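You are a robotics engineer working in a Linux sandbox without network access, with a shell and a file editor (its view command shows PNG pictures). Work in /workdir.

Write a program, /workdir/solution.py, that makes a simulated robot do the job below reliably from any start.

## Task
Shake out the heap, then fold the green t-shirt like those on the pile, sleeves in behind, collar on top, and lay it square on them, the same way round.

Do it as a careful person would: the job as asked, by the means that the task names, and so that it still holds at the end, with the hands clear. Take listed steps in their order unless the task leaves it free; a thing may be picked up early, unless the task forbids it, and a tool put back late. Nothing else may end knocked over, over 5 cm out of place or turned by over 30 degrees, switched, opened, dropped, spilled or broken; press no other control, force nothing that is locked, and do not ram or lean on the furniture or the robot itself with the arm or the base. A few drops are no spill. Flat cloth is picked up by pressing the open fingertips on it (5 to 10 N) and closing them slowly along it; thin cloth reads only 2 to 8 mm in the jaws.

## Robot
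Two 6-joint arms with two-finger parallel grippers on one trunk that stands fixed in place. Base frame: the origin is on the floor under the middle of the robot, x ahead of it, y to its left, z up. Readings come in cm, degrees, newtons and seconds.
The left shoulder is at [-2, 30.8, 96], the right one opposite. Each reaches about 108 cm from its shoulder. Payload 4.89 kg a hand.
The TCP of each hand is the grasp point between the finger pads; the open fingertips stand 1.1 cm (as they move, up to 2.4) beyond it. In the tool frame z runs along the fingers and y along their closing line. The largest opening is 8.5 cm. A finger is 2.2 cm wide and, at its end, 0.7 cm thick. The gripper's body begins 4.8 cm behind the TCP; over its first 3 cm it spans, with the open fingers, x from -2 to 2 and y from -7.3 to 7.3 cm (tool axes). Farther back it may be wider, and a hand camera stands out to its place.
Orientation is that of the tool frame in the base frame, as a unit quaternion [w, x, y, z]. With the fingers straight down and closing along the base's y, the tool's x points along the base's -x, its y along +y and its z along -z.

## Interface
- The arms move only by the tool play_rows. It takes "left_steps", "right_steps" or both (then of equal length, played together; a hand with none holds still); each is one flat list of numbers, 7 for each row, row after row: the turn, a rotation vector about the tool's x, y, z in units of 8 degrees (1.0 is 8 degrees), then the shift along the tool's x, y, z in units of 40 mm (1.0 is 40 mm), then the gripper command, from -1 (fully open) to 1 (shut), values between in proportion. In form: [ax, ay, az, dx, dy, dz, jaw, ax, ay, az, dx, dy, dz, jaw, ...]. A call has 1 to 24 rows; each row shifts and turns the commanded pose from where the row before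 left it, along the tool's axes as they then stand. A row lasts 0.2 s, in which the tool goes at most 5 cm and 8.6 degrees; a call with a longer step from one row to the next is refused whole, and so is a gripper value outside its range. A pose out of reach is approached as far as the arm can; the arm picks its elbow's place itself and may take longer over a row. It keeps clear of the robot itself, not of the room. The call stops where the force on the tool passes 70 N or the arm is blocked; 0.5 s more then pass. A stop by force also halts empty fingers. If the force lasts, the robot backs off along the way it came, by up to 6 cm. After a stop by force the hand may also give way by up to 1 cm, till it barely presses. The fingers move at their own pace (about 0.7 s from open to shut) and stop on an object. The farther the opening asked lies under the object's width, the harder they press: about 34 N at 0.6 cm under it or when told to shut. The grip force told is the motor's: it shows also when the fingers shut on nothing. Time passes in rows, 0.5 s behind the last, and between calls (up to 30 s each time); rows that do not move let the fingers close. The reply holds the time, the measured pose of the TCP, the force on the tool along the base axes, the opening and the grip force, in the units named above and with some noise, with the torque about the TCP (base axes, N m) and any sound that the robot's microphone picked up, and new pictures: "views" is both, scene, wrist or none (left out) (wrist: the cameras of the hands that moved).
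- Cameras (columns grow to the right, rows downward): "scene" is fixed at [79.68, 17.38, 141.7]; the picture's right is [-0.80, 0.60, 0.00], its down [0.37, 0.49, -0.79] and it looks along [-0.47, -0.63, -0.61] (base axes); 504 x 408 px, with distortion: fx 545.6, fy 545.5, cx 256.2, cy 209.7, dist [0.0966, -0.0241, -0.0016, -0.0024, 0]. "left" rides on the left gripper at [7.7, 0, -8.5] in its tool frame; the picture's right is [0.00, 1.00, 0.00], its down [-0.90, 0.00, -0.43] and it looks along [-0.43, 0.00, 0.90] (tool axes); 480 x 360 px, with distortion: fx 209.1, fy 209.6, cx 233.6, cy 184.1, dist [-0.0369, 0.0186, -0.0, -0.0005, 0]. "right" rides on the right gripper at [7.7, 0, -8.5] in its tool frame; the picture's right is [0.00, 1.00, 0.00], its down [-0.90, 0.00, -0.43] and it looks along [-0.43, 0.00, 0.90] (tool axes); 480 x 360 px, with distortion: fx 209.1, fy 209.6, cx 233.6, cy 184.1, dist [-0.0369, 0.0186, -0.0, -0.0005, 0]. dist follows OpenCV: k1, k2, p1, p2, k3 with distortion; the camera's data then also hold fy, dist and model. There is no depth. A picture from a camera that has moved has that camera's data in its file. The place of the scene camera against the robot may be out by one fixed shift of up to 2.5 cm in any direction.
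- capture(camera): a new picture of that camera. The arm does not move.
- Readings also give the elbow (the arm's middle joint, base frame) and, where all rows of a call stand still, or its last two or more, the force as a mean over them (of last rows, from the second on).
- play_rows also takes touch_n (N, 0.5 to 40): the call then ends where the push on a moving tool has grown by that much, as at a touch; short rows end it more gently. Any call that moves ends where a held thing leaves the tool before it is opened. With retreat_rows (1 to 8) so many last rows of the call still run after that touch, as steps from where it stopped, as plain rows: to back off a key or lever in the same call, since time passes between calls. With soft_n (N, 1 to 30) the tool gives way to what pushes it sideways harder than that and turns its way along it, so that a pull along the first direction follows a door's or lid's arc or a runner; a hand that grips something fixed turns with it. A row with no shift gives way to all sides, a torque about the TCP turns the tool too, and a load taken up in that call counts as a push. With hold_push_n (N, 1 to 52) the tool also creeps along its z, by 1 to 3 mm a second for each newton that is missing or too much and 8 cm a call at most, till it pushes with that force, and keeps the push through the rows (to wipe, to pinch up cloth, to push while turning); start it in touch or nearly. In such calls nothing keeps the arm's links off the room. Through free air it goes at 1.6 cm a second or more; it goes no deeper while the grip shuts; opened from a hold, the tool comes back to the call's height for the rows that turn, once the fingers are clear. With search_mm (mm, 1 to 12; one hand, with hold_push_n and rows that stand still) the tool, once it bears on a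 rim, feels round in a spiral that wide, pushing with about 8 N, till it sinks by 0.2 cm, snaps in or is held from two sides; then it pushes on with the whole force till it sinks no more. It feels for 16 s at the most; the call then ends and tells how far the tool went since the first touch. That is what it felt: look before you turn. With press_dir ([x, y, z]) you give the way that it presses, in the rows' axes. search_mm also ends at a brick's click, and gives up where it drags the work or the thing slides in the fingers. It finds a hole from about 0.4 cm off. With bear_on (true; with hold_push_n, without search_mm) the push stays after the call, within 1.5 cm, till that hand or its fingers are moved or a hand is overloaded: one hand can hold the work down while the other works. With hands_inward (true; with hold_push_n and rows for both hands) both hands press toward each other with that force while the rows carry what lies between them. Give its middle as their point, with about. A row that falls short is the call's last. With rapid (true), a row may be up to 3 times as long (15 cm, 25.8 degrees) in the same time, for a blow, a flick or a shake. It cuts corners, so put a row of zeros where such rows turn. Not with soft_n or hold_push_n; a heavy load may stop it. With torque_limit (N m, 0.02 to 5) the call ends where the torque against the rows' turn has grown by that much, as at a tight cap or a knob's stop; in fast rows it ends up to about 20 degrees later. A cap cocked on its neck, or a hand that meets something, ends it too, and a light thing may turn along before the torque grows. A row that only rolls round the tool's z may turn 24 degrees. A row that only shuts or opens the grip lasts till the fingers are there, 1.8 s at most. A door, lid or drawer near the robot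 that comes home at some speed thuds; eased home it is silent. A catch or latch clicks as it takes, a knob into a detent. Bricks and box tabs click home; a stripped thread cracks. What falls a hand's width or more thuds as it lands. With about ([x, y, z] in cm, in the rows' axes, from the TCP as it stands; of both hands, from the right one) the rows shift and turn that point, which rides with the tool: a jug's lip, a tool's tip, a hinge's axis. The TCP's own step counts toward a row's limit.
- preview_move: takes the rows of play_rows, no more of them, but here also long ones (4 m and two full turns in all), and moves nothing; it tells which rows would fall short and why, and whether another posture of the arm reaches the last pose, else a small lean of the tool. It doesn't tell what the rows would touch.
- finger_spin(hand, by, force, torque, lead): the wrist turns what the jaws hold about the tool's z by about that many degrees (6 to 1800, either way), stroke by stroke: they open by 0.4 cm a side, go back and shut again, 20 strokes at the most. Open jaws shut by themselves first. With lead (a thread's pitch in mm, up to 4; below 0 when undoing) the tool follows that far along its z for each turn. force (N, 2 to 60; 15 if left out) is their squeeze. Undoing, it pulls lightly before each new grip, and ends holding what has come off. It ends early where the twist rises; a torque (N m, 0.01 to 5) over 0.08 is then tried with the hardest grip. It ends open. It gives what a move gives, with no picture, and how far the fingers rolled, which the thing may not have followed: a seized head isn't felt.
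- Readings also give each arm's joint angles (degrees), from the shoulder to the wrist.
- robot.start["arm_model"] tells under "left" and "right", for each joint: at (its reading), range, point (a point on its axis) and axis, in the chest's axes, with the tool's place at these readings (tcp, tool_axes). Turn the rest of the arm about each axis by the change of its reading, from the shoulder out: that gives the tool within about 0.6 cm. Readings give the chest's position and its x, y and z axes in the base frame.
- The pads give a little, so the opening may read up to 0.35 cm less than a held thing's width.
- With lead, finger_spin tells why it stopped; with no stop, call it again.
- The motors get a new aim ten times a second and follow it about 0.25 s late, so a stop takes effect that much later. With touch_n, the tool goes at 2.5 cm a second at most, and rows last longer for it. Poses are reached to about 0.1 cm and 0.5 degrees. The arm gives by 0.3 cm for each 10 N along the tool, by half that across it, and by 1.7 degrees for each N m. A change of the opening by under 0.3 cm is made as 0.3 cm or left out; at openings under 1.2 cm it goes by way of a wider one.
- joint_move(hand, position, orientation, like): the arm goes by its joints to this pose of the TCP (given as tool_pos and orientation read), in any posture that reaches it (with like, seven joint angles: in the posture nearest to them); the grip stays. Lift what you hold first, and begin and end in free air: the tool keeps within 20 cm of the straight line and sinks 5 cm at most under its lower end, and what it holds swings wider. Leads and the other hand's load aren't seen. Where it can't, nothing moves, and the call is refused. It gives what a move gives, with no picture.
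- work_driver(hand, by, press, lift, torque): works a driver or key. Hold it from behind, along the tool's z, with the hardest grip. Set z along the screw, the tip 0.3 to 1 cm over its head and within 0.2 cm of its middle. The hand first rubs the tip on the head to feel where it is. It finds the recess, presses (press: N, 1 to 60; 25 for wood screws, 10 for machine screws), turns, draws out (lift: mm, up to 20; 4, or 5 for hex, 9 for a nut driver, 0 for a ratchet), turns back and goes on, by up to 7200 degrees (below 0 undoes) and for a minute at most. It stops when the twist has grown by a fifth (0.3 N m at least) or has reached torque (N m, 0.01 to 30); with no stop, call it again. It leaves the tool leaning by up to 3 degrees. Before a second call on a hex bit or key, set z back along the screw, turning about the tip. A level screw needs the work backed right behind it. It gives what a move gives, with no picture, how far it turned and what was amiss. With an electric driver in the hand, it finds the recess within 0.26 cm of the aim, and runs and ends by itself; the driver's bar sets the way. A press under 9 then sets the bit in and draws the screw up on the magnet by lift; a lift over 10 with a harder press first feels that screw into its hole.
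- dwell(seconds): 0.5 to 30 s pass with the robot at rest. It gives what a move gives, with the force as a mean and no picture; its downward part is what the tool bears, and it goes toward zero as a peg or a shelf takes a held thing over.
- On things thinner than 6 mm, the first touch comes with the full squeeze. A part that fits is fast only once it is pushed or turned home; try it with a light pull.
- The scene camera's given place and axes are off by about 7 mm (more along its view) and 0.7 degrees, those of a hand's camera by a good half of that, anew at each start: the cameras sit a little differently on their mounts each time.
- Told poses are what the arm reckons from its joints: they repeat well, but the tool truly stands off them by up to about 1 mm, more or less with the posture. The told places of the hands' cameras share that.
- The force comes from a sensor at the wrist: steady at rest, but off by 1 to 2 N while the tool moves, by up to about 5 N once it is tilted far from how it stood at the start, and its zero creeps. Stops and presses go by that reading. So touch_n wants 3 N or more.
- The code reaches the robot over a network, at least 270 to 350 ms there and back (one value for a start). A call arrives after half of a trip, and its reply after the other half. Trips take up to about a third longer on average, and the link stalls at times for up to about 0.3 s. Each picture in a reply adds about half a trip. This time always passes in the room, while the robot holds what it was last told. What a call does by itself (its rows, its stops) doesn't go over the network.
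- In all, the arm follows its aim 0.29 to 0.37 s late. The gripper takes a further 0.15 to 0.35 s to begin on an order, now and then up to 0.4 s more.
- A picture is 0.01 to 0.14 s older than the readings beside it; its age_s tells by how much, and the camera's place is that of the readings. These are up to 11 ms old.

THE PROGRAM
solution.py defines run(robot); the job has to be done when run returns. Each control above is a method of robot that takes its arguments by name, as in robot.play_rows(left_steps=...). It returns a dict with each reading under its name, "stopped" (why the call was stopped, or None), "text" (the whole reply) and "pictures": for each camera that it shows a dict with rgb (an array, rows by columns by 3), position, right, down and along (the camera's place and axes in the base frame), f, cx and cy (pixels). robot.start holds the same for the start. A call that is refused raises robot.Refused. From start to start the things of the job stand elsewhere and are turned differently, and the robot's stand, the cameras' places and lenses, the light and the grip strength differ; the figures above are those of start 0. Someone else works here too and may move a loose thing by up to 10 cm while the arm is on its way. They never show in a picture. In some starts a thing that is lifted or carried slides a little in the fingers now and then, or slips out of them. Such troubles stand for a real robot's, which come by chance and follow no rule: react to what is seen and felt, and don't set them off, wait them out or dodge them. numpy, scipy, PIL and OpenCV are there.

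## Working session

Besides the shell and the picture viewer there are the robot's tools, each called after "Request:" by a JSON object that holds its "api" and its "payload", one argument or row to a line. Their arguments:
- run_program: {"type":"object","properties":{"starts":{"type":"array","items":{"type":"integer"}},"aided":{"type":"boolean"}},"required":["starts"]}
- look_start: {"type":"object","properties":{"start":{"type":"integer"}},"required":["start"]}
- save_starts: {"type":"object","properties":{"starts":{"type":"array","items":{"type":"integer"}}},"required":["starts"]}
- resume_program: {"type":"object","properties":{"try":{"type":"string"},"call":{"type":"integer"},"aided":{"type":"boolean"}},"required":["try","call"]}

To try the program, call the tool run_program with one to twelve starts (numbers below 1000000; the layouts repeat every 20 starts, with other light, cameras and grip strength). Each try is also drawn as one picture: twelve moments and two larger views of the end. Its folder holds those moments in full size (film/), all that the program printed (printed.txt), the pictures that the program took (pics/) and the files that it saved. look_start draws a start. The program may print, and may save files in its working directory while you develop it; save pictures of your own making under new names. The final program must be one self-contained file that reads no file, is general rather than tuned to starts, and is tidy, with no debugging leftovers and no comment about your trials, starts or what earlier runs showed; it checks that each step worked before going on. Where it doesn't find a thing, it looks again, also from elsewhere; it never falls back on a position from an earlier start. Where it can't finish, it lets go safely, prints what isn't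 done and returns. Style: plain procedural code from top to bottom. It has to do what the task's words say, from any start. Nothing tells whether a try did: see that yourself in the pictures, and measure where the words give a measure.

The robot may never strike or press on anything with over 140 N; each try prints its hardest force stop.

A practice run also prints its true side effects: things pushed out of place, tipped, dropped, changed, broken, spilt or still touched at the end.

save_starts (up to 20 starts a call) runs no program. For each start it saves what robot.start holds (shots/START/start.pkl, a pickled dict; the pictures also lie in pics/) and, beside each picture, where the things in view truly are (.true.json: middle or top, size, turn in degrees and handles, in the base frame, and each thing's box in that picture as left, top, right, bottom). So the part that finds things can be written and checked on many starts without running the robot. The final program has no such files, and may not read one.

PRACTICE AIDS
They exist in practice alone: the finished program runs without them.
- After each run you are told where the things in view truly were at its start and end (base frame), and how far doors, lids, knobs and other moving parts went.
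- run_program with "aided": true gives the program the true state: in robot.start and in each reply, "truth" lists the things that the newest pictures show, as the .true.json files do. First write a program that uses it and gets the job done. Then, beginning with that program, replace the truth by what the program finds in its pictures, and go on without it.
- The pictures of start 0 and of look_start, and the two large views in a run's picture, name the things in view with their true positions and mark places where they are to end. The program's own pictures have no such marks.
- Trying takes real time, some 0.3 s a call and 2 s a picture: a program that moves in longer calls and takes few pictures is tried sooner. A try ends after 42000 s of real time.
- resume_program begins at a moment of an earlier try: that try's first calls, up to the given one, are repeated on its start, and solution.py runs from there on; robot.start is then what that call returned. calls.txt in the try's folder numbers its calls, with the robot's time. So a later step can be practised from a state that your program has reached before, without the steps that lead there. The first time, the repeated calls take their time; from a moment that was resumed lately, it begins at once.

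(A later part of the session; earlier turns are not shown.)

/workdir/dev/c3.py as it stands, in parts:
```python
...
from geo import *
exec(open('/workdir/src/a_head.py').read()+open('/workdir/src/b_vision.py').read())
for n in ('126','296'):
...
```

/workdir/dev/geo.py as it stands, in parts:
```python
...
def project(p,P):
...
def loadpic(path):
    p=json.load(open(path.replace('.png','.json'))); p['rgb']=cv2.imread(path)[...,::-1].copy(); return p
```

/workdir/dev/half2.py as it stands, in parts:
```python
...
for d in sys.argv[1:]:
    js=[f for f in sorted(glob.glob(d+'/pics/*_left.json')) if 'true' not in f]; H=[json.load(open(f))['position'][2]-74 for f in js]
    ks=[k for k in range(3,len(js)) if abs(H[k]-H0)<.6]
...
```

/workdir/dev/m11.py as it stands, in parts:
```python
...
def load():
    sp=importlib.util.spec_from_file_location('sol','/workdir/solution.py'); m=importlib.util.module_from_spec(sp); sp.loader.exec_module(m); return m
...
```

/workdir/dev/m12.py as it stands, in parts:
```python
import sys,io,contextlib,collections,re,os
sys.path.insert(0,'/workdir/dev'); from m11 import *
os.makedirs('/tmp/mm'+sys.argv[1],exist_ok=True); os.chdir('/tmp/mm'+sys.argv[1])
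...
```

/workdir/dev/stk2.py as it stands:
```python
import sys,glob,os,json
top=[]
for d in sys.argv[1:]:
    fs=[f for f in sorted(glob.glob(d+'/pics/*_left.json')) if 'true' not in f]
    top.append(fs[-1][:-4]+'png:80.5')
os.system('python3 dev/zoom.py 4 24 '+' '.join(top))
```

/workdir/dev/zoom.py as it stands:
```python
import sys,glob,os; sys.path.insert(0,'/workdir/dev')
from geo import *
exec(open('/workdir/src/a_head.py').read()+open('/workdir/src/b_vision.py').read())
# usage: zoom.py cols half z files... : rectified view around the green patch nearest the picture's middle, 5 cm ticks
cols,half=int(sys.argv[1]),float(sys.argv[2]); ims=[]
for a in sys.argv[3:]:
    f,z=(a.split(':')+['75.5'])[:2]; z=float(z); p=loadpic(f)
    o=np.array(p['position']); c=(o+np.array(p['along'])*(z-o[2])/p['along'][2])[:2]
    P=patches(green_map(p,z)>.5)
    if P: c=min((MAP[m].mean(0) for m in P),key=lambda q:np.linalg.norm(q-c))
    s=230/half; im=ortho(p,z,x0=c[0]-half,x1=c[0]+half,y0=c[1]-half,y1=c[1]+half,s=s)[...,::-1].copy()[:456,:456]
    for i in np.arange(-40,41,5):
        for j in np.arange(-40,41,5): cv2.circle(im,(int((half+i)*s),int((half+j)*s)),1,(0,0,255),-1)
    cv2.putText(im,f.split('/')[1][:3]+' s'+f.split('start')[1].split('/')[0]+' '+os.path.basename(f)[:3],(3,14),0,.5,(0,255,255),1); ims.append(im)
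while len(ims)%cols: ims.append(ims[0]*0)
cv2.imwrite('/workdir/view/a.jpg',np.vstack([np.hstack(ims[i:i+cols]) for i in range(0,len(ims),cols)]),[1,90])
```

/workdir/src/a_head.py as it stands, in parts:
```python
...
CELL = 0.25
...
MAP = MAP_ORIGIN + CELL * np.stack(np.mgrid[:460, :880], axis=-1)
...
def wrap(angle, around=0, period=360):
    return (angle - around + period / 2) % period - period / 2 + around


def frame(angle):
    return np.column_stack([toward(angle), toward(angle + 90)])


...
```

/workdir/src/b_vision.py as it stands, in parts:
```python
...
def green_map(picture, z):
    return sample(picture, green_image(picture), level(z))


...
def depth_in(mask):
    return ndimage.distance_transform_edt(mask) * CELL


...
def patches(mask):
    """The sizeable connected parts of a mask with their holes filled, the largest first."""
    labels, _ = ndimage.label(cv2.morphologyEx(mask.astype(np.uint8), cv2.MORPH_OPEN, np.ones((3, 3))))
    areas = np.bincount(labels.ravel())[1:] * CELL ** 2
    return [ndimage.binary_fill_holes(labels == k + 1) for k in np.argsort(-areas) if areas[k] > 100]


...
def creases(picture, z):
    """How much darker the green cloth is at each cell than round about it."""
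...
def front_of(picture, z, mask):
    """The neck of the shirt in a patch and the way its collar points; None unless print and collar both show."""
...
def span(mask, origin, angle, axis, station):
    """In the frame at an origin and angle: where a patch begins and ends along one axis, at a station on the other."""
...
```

View /workdir/view/b.jpg

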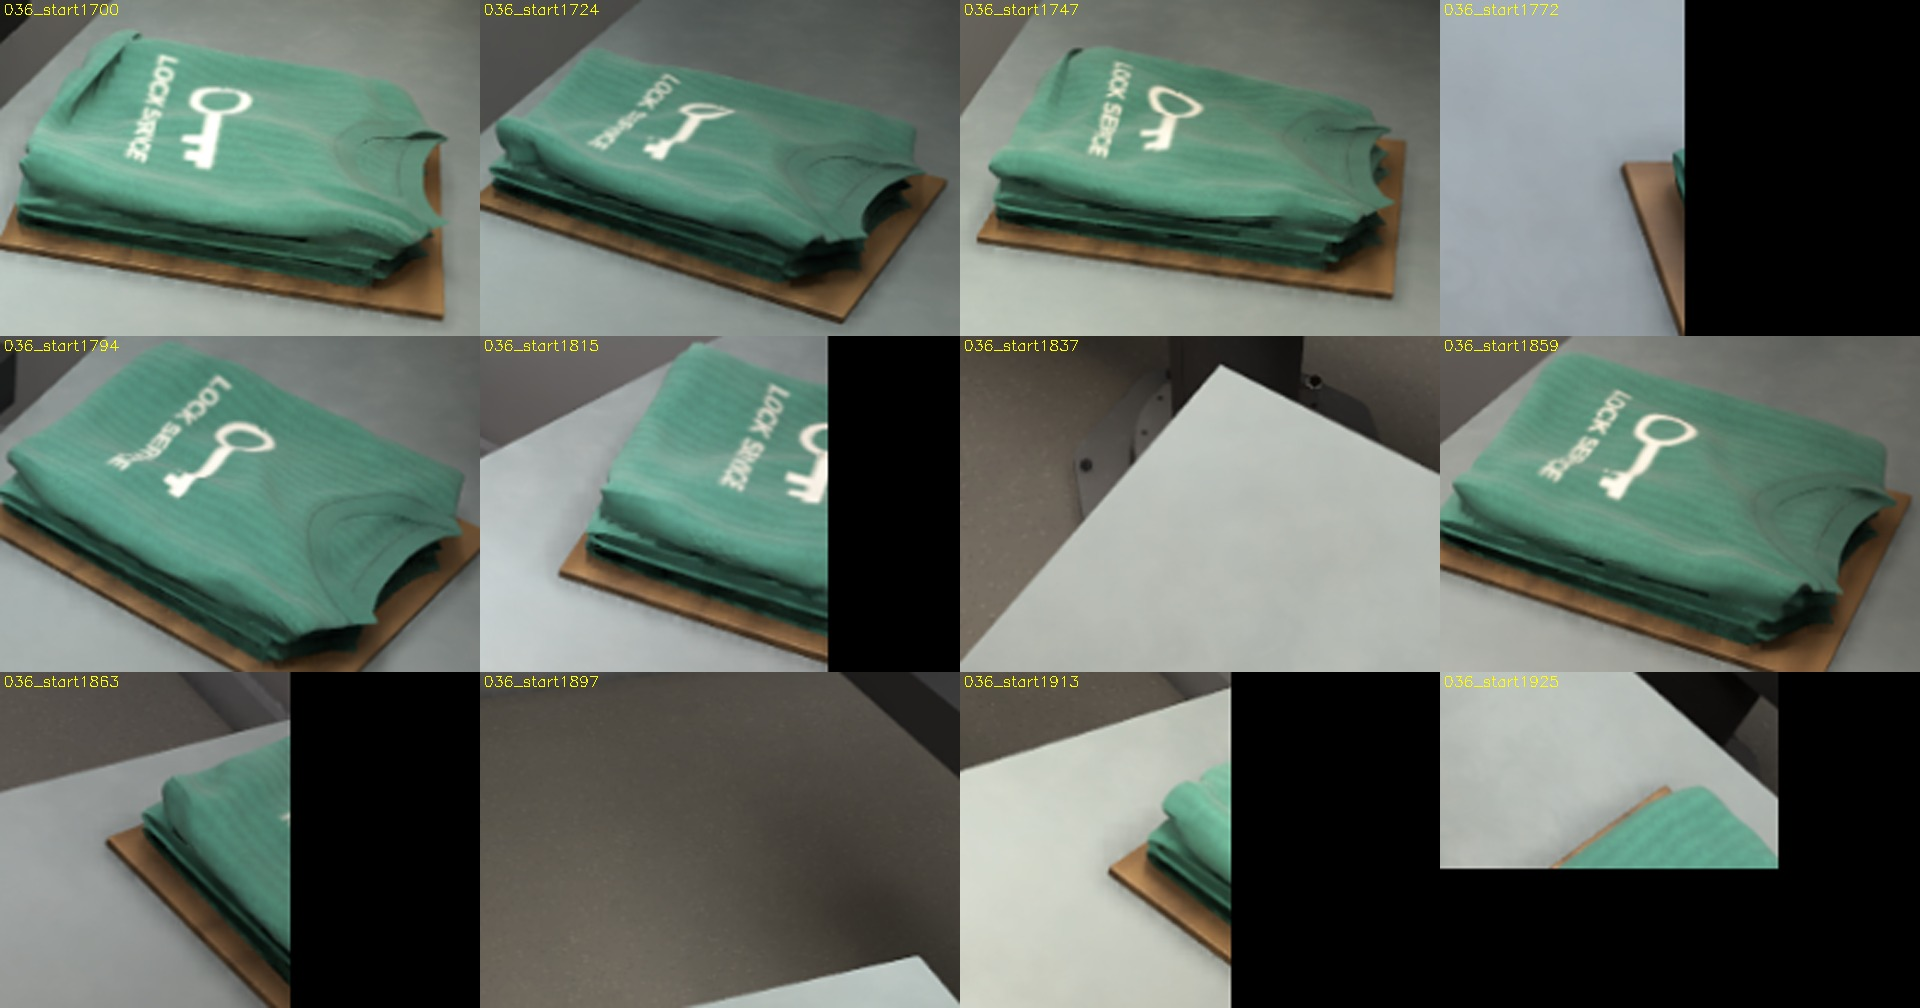

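```bash
cd /workdir && for r in 011 012 013 014 015 016 020 021 023 025 027 033 034 036; do f=$(ls -d runs/${r}_*|head -1)/solution.py; echo "$r $(grep -c DBG $f) $(grep -m1 '^TILT' $f | cut -c1-20) | $(grep -m1 'fold = neck' $f) | $(grep 'half += 0' $f | tr '\n' ' ')"; done; ls -d runs/* | wc -l; ls; for f in dev/x1.py dev/x2.py dev/x3.py dev/x_base.py; do echo "## $f"; head -c 2500 $f; done
```

```text
011 0  |  | 
012 9  |  | 
013 28  |  | 
014 31  |  |     half += 0.3     half += 0.4 
015 31  |  |     half += 0.3     half += 0.4 
016 35  |     fold = neck + frame(angle) @ (2.2 - length, 1.45 - pile_width / 2) |     half += 0.4 
020 32 TILT = 12    # a shi |     fold = neck + frame(angle) @ (2.2 - length, 0.95 - half_width) |     half += 0.4 
021 32 TILT = 6    # a shir |     fold = neck + frame(angle) @ (2.2 - length, 0.95 - half_width) |     half += 0.4 
023 32 TILT = 6    # a shir |     fold = neck + frame(angle) @ (2.2 - length, 0.95 - half_width) |     half += 0.4 
025 32 TILT = 6    # a shir |     fold = neck + frame(angle) @ (2.2 - length, 0.95 - half_width) |     half += 0.4 
027 0 TILT = 6    # a shir |     fold = neck + frame(angle) @ (2.2 - length, 0.95 - half_width) |     half += 0.4 
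033 34 TILT = 6    # a shir |     fold = neck + frame(angle) @ (2.2 - length, 0.95 - half_width) |     half += 0.4 
034 34 TILT = 6    # a shir |     fold = neck + frame(angle) @ (2.2 - length, 0.95 - half_width) |     half += 0.4 
036 0 TILT = 6    # a shir |     fold = neck + frame(angle) @ (2.2 - length, 0.95 - half_width) |     half += 0.4 
238
dev
old
pics
runs
shots
solution.py
src
start0
view
## dev/x1.py
def run(robot):
    setup(robot); rel('over'); snap('right')
    for o,h in [(REACH-46,46),(REACH-36,36),(REACH-TURN,TURN),(REACH-TURN-8,TURN-1),(13,16),(6,8)]:
        go(stance(o,h)); rel(f'at {o:.0f} {h:.0f}'); snap('right')
    go(stance(12,20),stance(14,40),stance(REACH-52,56)); rel('again')
    o=REACH-52
    for tag,kw in (('tw+25',dict(twist=(0,25))),('tw-25',dict(twist=(0,-25))),('tw0',{}),('pitch+',dict(pitch=(0,25))),('p0',{}),('tilt20',dict(tilt=20)),('level',{}),('wide',dict(wider=1.2)),('w0',{})):
        go(stance(o,56,**kw)); now['reading']=robot.dwell(seconds=.5); rel(tag)
## dev/x2.py
def run(robot):
    setup(robot); rel('over')
    o=REACH-52
    for tag,kw in (('tilt-7',dict(tilt=-7)),('tilt-14',dict(tilt=-14)),('level',{}),('lean40',dict(leans=(15,40))),('lean-10',dict(leans=(15,-10)))):
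        go(stance(o,56,**kw)); rel(tag)
    go(stance(o,52,dy=8),stance(REACH-46,46,dy=8),stance(REACH-40,40,dy=7)); rel('touch')
    go(stance(REACH-33,33,dy=1),stance(REACH-TURN,TURN,dy=-2)); rel('turn')
    go(*[stance(*t) for t in TRACK[3:]]); rel('down')
    finish()
## dev/x3.py
def run(robot):
    setup(robot); T=12; c=np.cos(np.radians(T))
    go(slant(REACH-56,56,T)); rel('tilted')
    go(slant(REACH-46,46,T),slant(REACH-36,36,T)); rel('36')
    go(slant(REACH-TURN-3,TURN+3,T)); rel('30')
    go(slant(REACH-TURN,TURN,0)); rel('turn')
    go(stance(*TRACK[3])); rel('back')
    go(*[stance(*t) for t in TRACK[4:]]); rel('down')
    finish()
## dev/x_base.py

STATES={351:dict(pile=(52.7,40.64,-88.05),top=78.24,near=17.13,right=-25.61,size=(34.82,27.94),out=None),
        313:dict(pile=(52.36,43.55,-89.13),top=78.7,near=28.38,right=-15.32,size=(34.22,27.35)),
        305:dict(pile=(50.68,51.36,-88.63),top=78.5,near=27.72,right=-9.52,size=(34.72,27.75)),
        303:dict(pile=(56.19,45.12,-88.16),top=78.2,near=38.63,right=-15.29,size=(34.74,27.88))}
def setup(robot):
    now.update(robot=robot, reading=robot.start, left=SHUT, right=SHUT)
    if 'left_tool_pos' not in robot.start: now['reading']=robot.dwell(seconds=0.5)
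    t=now['reading']['t']; k=min(STATES,key=lambda k:abs(k-t)); S=STATES[k]; log('STATE',k,t)
    size=np.array(S['size'])
    room.update(table=74.0,pile_top=S['top'],near_edge=S['near'],right_edge=S['right'],walls=TABLE_SIZE+(S['near'],S['right']),size=size,loaded=True,clear=S['right'],
                pile={'middle':np.array(S['pile'][:2]),'angle':S['pile'][2],'size':size})
    mid,last,half=held_line(); pile=room['pile']; across=toward(pile['angle']+90)
    edge=mid-across*((mid-pile['middle'])@across+11.2)
    G.update(edge=edge,across=across,last=pile['angle']+180,half=half,base=S['top']-74,k=k)
G={}
def rel(tag):
    snap('scene'); t=truth(); show(tag)
    if not t: log('   no truth'); return
    L,R=pose('left')[0],pose('right')[0]; F=np.array([[*G['across'],0],[*toward(G['last']+180),0],[0,0,-1]])
    f=lambda q:np.round((np.array(q)-R)@F.T,1); own=f(t['own_corners']); C=f(t['corners'])
    log('   R',tag,'H2',own[0],'S2',own[3],'neck',f(t['neck']),'fwd',C[np.argmax(C[:,0])])
def stance(out,height,twist=(0,0),tilt=0,wider=0,leans=(15,15),dy=0,ahead=0,pitch=(0,0)):
    P={}
    for i,(hand,(xy,yaw,lean,to)) in enumerate(ends_of(G['edge']+out*G['across']+dy*toward(G['last']),G['last'],(G['half']+wider/2)*np.cos(np.radians(tilt)),leans).items()):
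        xy=xy-SIDE[hand]*ahead/2*G['across']
        R=Rotation.from_rotvec([0,-pitch[i],0],degrees=True).as_matrix()@tool(yaw+twist[i],lean,to)
        P[hand]=eased(hand,point(xy,74+G['base']+height-SIDE[hand]*G['half']*np.sin(np.radians(tilt))),R)
    return P
def go(*stances,step=2.5):
    move(step=step,turn=7,**{h:[s[h] for s in stances] for h in HANDS})
TURN=26.8; REACH=2*TURN+1.9
TRACK=[(REACH-52,52),(REACH-46,46),(REACH-TURN,TURN),(REACH-TURN-8,TURN-1),(6,8),(0,4.3)]
def finish():
    show('laid'); release(HANDS,drift=7); park('right')
    pile,z=room['pile'],room['pile_top']+2
    picture=look('left',pile['middle'],56); found=patches((gree
```

```bash
cd /workdir && python3 dev/stk2.py runs/027_* && cp view/a.jpg view/c.jpg; diff <(grep -v '#DBG' runs/027_*1103*/solution.py 2>/dev/null || cat $(ls -d runs/027_*|head -1)/solution.py) solution.py | head -150
```

```text
382,385c382,386
<         if now['reading']['stopped']:
<             if 'touch_n' in options:
<                 return
<             raise Mishap(now['reading']['stopped'])
---
>         stopped = now['reading']['stopped']
>         if stopped and 'touch_n' in options:
>             return
>         if stopped and 'other arm' not in stopped:    # an arm that keeps clear of the other may be near enough
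>             raise Mishap(stopped)
448c449
<                           for back in (12, 3.3)]
---
>                           for back in (8, 3.3)]
508c509
<         height = max(halfway[2] - room['table'], 30)
---
>         height = max(min(halfway[2], position[2]) - room['table'], 20)
596c597
<     reach = np.abs(fingers - 5 * headings - complex(*ARM_BASE['left'][:2]))
---
>     reach, upright = (np.abs(fingers - back * headings - complex(*ARM_BASE['left'][:2])) for back in (5, 1.4))
600c601,602
<     possible = possible & (reach > max(35 - 3 * slack, 31)) & (reach < min(86 + 2.5 * slack, 90))
---
>     possible = possible & (reach > max(35 - 3 * slack, 31)) & (reach < 86 + 4 * slack)
>     possible &= np.minimum(reach, upright) < min(86 + 2.5 * slack, 90.7)
635,639c637,644
<     spin = 180 * (np.abs(wrap(headings - [bearing('left', xy) for xy in places])).max() > 155)
< 
<     def finger(k, back, height):
<         return (point(places[k] - back * toward(headings[k]), room['table'] + height),
<                 tool(headings[k] + spin, 10, headings[k]))
---
>     bearings = np.array([bearing('left', xy) for xy in places])
>     yaws = wrap(headings + 180 * (np.abs(wrap(headings - bearings)).max() > 155), bearings)
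>     half_yaws = (yaws + bearings) / 2    # by way of these the wrist does not roll against its stop
> 
>     def finger(k, back, height):    # the hand leans back from the pile as far as the arm reaches
>         position = point(places[k] - back * toward(headings[k]), room['table'] + height)
>         options = np.array([tool(yaws[k], lean, headings[k]) for lean in (10, 5, 0, -5)])
>         return position, options[np.argmin(np.maximum(posture('left', position, options)[1], 79))]
641,642c646,647
<     start = finger(0, 3.5, 0)[0]
<     move(opening=OPEN, left=[place('left', start, 26, headings[0] + spin), finger(0, 3.5, 14), finger(0, 3.5, 8.5)])
---
>     above = [place('left', finger(0, 3.5, 0)[0], 30, half_yaws[0]), eased('left', *finger(0, 3.5, 14))]
>     move(opening=OPEN, left=above + [finger(0, 3.5, 8.5)])
645c650
<         move(left=[finger(0, 3.5, 14), place('left', start, 30, headings[0] + spin)])
---
>         move(left=above[::-1])
648c653
<     move(left=[finger(-1, 3, 2.7), finger(-1, 3, 14), place('left', places[-1], 30, headings[-1] + spin)])
---
>     move(left=[finger(-1, 3, 2.7), eased('left', *finger(-1, 3, 14)), place('left', places[-1], 30, half_yaws[-1])])
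672a678,682
> def cramped():
>     """Whether the right hand reaches too little of the table for the shirt and the pile to lie there together."""
>     return room['right_edge'] > 4
> 
> 
675c685
<     return max(room['right_edge'] + 2, -31)
---
>     return np.clip(room['right_edge'] + 2, -31, 6)
680c690,692
<     y = max(hem_line() + 55, 37)
---
>     if cramped():
>         return np.array([max(room['near_edge'] + 14, 48), max(room['right_edge'] + 32, 45), -90])
>     y = max(hem_line() + 54, 41)
682c694
<     return np.array([max(room['near_edge'] + 17, np.clip(x, 44, 52)), y, -90])
---
>     return np.array([max(room['near_edge'] + 17, np.clip(x, 48, 52)), y, -90])
687c699
<     if not slide_pile((work_pose()[0], hem_line() + 90, -90), (3, 2.5, 8)):
---
>     if not slide_pile((work_pose()[0], min(hem_line() + 90, 94), -90), (3, 2.5, 8)):
732c744
<     top = np.array([62, max(hem_line() + 26, 5)])
---
>     top = np.array([62, np.clip(room['right_edge'] + 28, 5, 40)])
759c771,772
<     start, end = (pose('left')[0] + pose('right')[0]) / 2, point((52, hem_line() + 22), room['table'] + 58)
---
>     start = (pose('left')[0] + pose('right')[0]) / 2
>     end = np.array([52, max(hem_line() + 22, room['right_edge'] + 17), room['table'] + 58])
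851a865,871
> def fold_pose():
>     """Where the cross fold is to lie: its middle and the angle from the right hand to the left."""
>     if cramped():
>         return np.array([72, room['right_edge'] + 24]), 114
>     return np.array([max(room['near_edge'] + 22.5, 55), max(hem_line() + 32, 19)]), 175
> 
> 
856c876
<     down = -SHIRT_LENGTH / 2 - 0.7
---
>     down = -SHIRT_LENGTH / 2 - 0.9
864c884
<     fold, last = np.array([max(room['near_edge'] + 22.5, 55), max(hem_line() + 33, 15)]), 175
---
>     fold, last = fold_pose()
885c905
<     if abs(length - room['size'][0]) > 2.5 or abs(wrap(angle + 90)) > 15:
---
>     if abs(length + 0.3 - room['size'][0]) > 2.6 or abs(wrap(angle - fold_pose()[1] - 95)) > 15:
901c921,922
<     """Pinch the half-folded shirt through all layers at both ends of the line on which its near side is to fold."""
---
>     """Pinch the half-folded shirt through all layers at both ends of the line on which its near side is to fold.
>     Gives how far the middle between the hands lies from the shirt's middle, toward the collar."""
903a925
>     hem = min(-3.5, SHIRT_LENGTH - 2 * length - 2.4) - (2.5 if cramped() else 0)
906,907c928,929
<         down = min(-3, SHIRT_LENGTH - 2 * length - 1.9) - 1.5 * attempt
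<         spots = ends_of(*line_between(fold, neck + frame(angle) @ (down, 0.5 - half_width - 1.8 * attempt)))
---
>         shoulder = neck + frame(angle) @ (hem - 2.2 * attempt, 0.5 - half_width - 1.5 * attempt)
>         spots = ends_of(*line_between(fold, shoulder))
910c932
<             return
---
>             return length / 2 + 0.3 + (held_line()[0] - neck) @ toward(angle)
915,918c937,940
< def fold_sides(neck, angle, length):
<     """Lift the half-folded shirt by one side's fold line, so that this side hangs behind, and lay it
<     on the pile in a Z, so that the other side ends up behind too."""
<     pinch_fold_line(neck, angle, length)
---
> def lay_in_z(end, last, base, turn, ahead):
>     """Lift the shirt by the line between the hands, going so far ahead, so that one side hangs behind. Lay it down
>     in a Z, so that the other side ends up behind too. The line is to end with its middle at a place, at the last
>     angle and on a base that high; the Z turns that far from it."""
920,928c942
<     pile, base = room['pile'], room['pile_top'] - room['table']
<     along = length / 2 + 0.3 + (start - neck) @ toward(angle)
<     inset = room['size'][1] / 2 - 3.1
<     turn = room['size'][1] / 2 + inset + 1.4
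<     away, last, leans = toward(first - 90), pile['angle'] + 180, (15, 15)
< 
<     def over_pile(out, height, tilt=0):
<         shift = along + height * np.sin(np.radians(tilt)), out - inset
<         return pile['middle'] + frame(pile['angle']) @ shift, last + tilt, base + height
---
>     away, leans = ahead * toward(first - 90), (15, 15)
930,931c944,947
```

View /workdir/view/c.jpg

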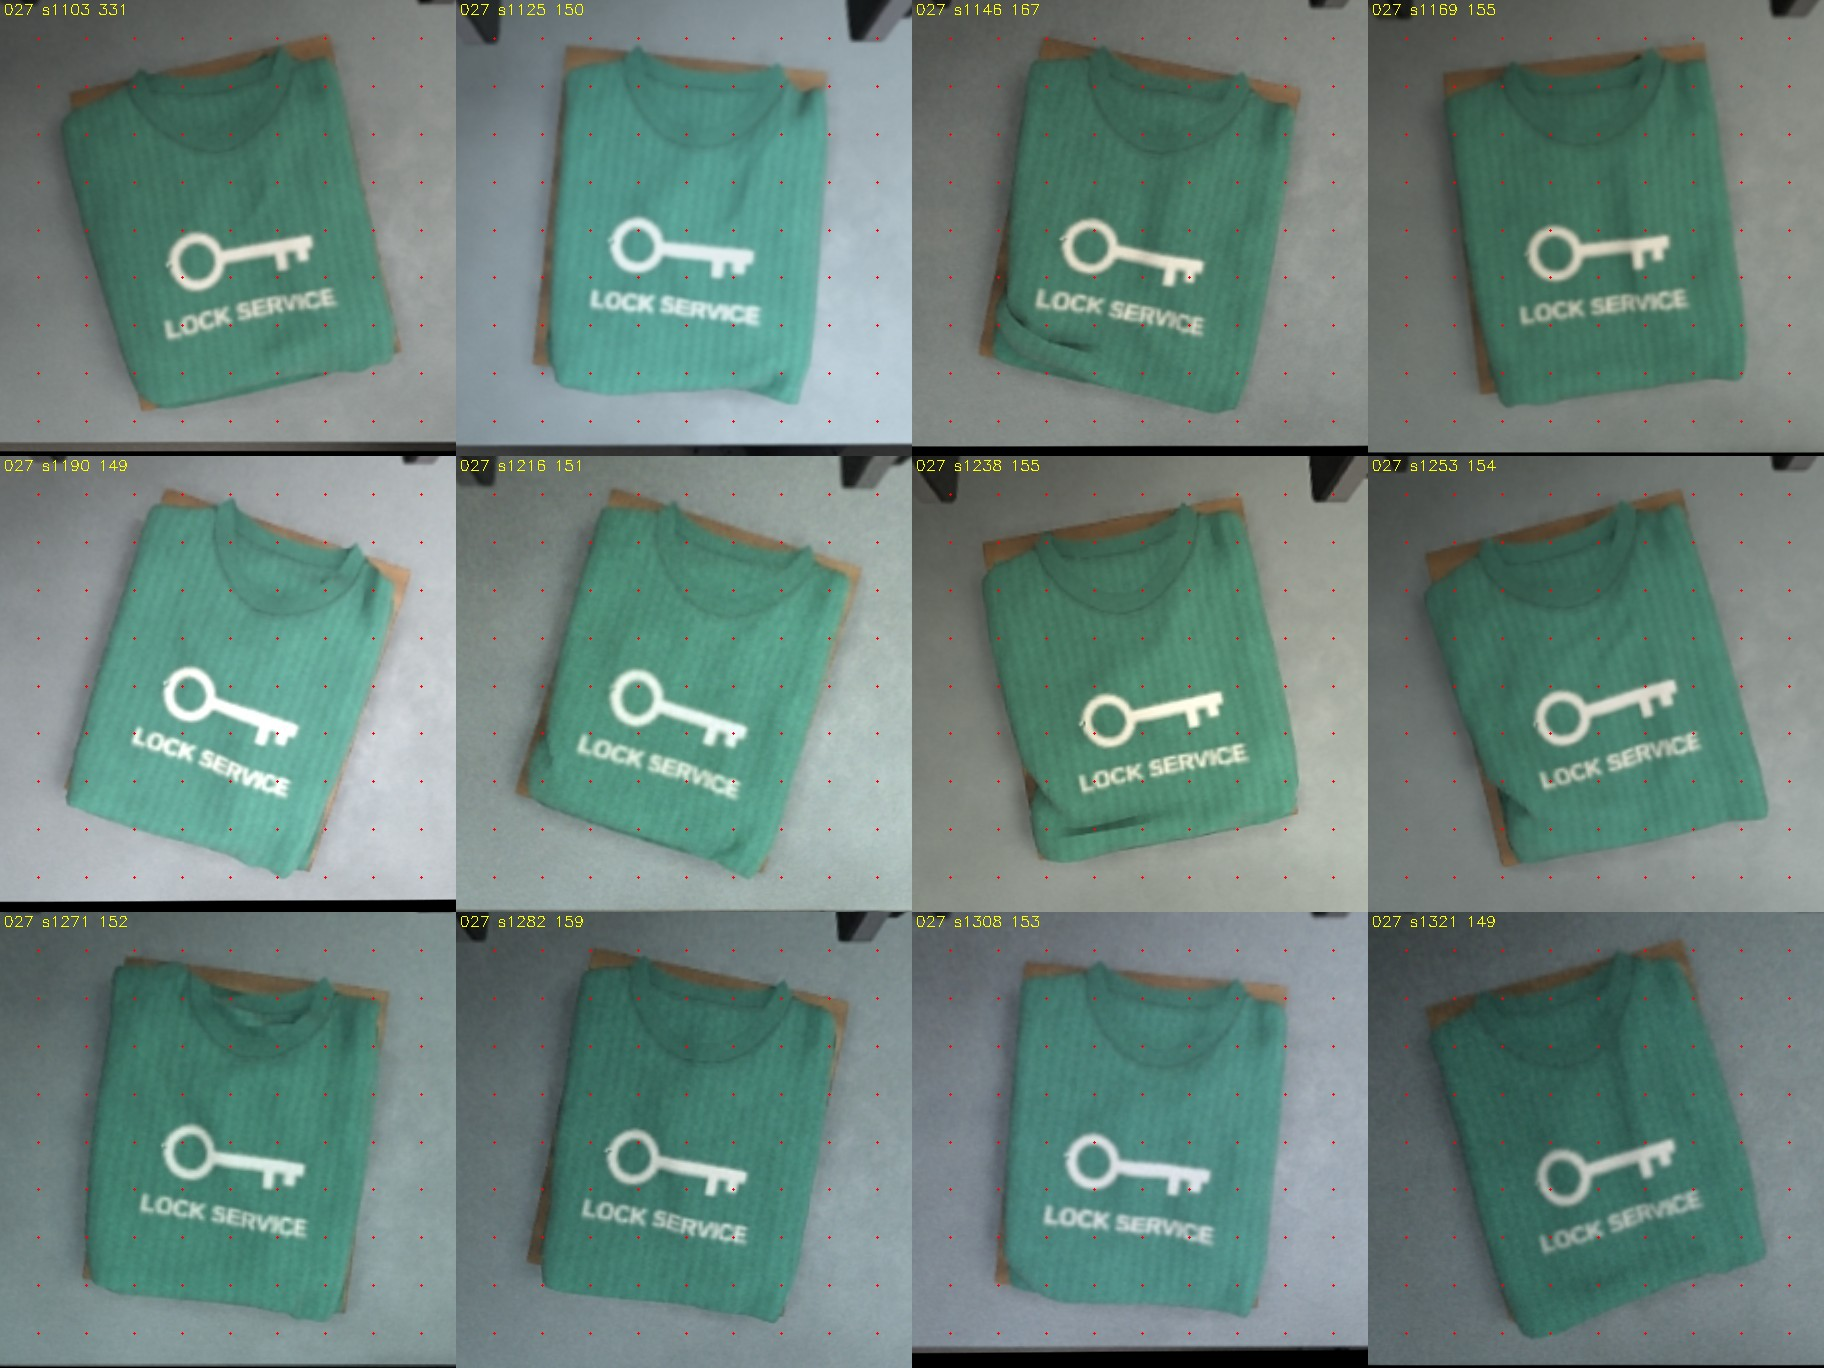

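```bash
cd /workdir && cat > dev/v18.py <<'E'
import sys,glob,os,json; sys.path.insert(0,'/workdir/dev')
from geo import *
exec(open('/workdir/src/a_head.py').read()+open('/workdir/src/b_vision.py').read())
np.set_printoptions(precision=1,suppress=True,linewidth=220,sign=' ')
from multiprocessing import Pool
def crop(p,z,neck,angle,u0,u1,v0,v1,s=7):
    U,V=np.meshgrid(np.arange(u1,u0,-1/s),np.arange(v1,v0,-1/s),indexing='ij'); xy=neck+np.dstack([U,V])@frame(angle).T
    uv=project(p,np.dstack([xy,np.full(U.shape,z)])).astype(np.float32).reshape(*U.shape,2)
    return cv2.remap(p['rgb'],uv[...,0],uv[...,1],cv2.INTER_CUBIC)[...,::-1].copy()
def one(d):
  try:
    fs=[f for f in sorted(glob.glob(d+'/pics/*_left.json')) if 'true' not in f]; H=[json.load(open(f))['position'][2]-74 for f in fs]
    ks=[k for k in range(3,len(fs)) if abs(H[k]-56)<.6]
    got=[]
    for k in ks:
        p=loadpic(fs[k][:-4]+'png'); o=np.array(p['position']); c=(o+np.array(p['along'])*(75-o[2])/p['along'][2])[:2]+(15,0)
        m=min(patches(green_map(p,74.8)>.5),key=lambda m:np.linalg.norm(MAP[m].mean(0)-c)); got.append((k,p,m.sum()*CELL**2,c))
    for a,b in zip(got,got[1:]):
        if a[2]>1350 and b[2]<1350: break
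    else: return None
    p=a[1]; m=min(patches(green_map(p,74.8)>.5),key=lambda m:np.linalg.norm(MAP[m].mean(0)-a[3])); n,ang=front_of(p,75,m)
    L=np.array([-span(m,n,ang,0,v)[0] for v in (-18,-12,0,12,18)]); W=np.array(span(m,n,ang,1,-30))
    dk=creases(p,75); loc=(MAP-n)@frame(ang); reg=(loc[...,0]<-28)&(loc[...,1]>2)&(loc[...,1]<19)&(depth_in(m)>1.2)
    ridge=np.sqrt(np.mean(dk[reg]**2))*1000
    im1=crop(p,75,n,ang,-38,-22,-26,26)
    q=b[1]; s=min(patches(green_map(q,79.8)>.5),key=lambda m:np.linalg.norm(MAP[m].mean(0)-b[3])); n2,a2=front_of(q,80.8,s)
    dk=creases(q,80.8); loc=(MAP-n2)@frame(a2); reg=(loc[...,0]<-27.5)&(loc[...,1]>-2)&(depth_in(s)>1.2)
    pleat=np.sqrt(np.mean(dk[reg]**2))*1000
    im2=crop(q,80.8,n2,a2,-38,-22,-17,17)
    im=np.hstack([im1,im2]); g=im[...,1].astype(np.float32); med=np.median(g); im=np.clip((im.astype(np.float32)-med*.55)*150/(med*.45),0,255).astype(np.uint8)
    cv2.putText(im,d[5:8]+' '+d.split('start')[1]+' %.0f L%.1f'%(pleat,L[1]),(3,14),0,.5,(0,0,255),1)
    return d,L,W,ridge,pleat,wrap(ang,-90),im
  except Exception as e: print(d,'err',repr(e))
R=[r for r in Pool(4).map(one,sys.argv[1:]) if r and abs(r[5]+90)<20]
R.sort(key=lambda r:-r[4])
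for r in R: print('%-16s'%r[0][5:],'L',r[1],'W',r[2],'ridge %.1f pleat %.1f ang %.1f'%r[3:6])
X=np.array([[*r[1],*r[2],r[3],r[5],r[1][3]-r[1][1]] for r in R]); y=np.log([r[4] for r in R])
np.set_printoptions(precision=2); print([round(np.corrcoef(x,y)[0,1],2) for x in X.T])
ims=[r[6] for r in R]
while len(ims)%3: ims.append(ims[0]*0)
n=len(ims)//3
cv2.imwrite('view/b.jpg',np.hstack([np.vstack(ims[i*n:i*n+n]) for i in range(3)]),[1,90])
E
python3 dev/v18.py runs/021_* runs/023_* runs/025_* runs/027_* runs/033_* runs/036_*
```

```text
033_start1400    L [ 33.9  33.8  33.9  33.6  33.5] W [-24.6  23.8] ridge 10.2 pleat 69.2 ang -93.8
036_start1700    L [ 35.   35.2  35.4  35.3  35.3] W [-24.5  25.3] ridge 18.0 pleat 63.0 ang -94.6
027_start1146    L [ 33.7  33.7  33.6  33.3  33.1] W [-24.3  24.2] ridge 33.7 pleat 46.8 ang -93.6
036_start1913    L [ 34.3  34.6  34.6  34.4  34. ] W [-24.1  23.5] ridge 18.8 pleat 44.1 ang -92.6
036_start1772    L [ 34.   34.1  34.5  34.8  34.8] W [-24.4  25. ] ridge 13.9 pleat 37.7 ang -95.3
036_start1925    L [ 34.8  34.8  34.8  34.9  34.7] W [-24.2  24. ] ridge 16.6 pleat 36.9 ang -94.3
036_start1747    L [ 34.2  34.2  34.1  34.1  34.2] W [-24.1  23.3] ridge 26.1 pleat 32.4 ang -94.8
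027_start1238    L [ 32.9  32.9  33.5  34.   33.9] W [-24.9  23.3] ridge 16.6 pleat 32.4 ang -94.9
027_start1253    L [ 34.3  34.4  34.7  34.3  33.8] W [-23.9  24.5] ridge 14.4 pleat 23.4 ang -92.9
027_start1103    L [ 32.9  32.7  32.7  32.4  32. ] W [-24.8  22.4] ridge 23.5 pleat 22.8 ang -91.0
027_start1216    L [ 33.1  33.3  33.7  33.7  33.3] W [-23.5  22.7] ridge 22.2 pleat 18.1 ang -94.5
027_start1308    L [ 33.2  33.3  33.7  33.7  33.4] W [-24.   23.6] ridge 13.1 pleat 17.5 ang -93.2
036_start1859    L [ 32.6  32.9  33.   32.6  32.6] W [-24.4  23.7] ridge 38.2 pleat 17.1 ang -94.1
036_start1794    L [ 34.8  35.   35.1  34.8  34.2] W [-24.5  24.7] ridge 18.3 pleat 16.9 ang -94.4
027_start1271    L [ 34.6  34.7  34.4  33.5  33.6] W [-24.3  23.7] ridge 55.9 pleat 16.0 ang -90.8
033_start1411    L [ 33.4  33.4  33.3  32.9  32.4] W [-24.8  23.3] ridge 48.8 pleat 15.5 ang -92.5
027_start1169    L [ 33.8  33.9  34.1  34.   33.1] W [-24.5  23.7] ridge 19.4 pleat 15.2 ang -93.5
027_start1321    L [ 33.2  33.4  33.5  33.5  33.4] W [-23.6  23.6] ridge 23.8 pleat 14.3 ang -93.5
027_start1282    L [ 33.4  33.5  33.5  33.2  33.1] W [-23.5  24.5] ridge 14.4 pleat 13.9 ang -93.5
036_start1724    L [ 34.   34.2  34.5  34.5  34.7] W [-24.4  23.6] ridge 11.9 pleat 13.8 ang -93.9
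027_start1125    L [ 33.2  33.4  33.9  33.8  33.6] W [-24.   23.1] ridge 11.6 pleat 13.6 ang -93.5
036_start1863    L [ 34.7  34.5  34.4  33.6  32.7] W [-24.5  23. ] ridge 51.0 pleat 13.5 ang -90.8
033_start1423    L [ 35.5  35.1  34.3  33.3  32.9] W [-23.8  24.5] ridge 49.2 pleat 13.0 ang -88.6
036_start1815    L [ 34.7  34.4  33.9  33.6  33.4] W [-23.8  24.8] ridge 20.4 pleat 12.6 ang -92.4
027_start1190    L [ 33.6  33.5  33.2  33.2  32.7] W [-24.4  23.3] ridge 44.4 pleat 12.0 ang -94.1
033_start1416    L [ 34.   34.2  34.2  33.8  33.4] W [-24.   23.8] ridge 17.3 pleat 11.1 ang -93.9
[np.float64(0.11), np.float64(0.16), np.float64(0.28), np.float64(0.42), np.float64(0.47), np.float64(-0.31), np.float64(0.24), np.float64(-0.33), np.float64(-0.35), np.float64(0.3)]
```

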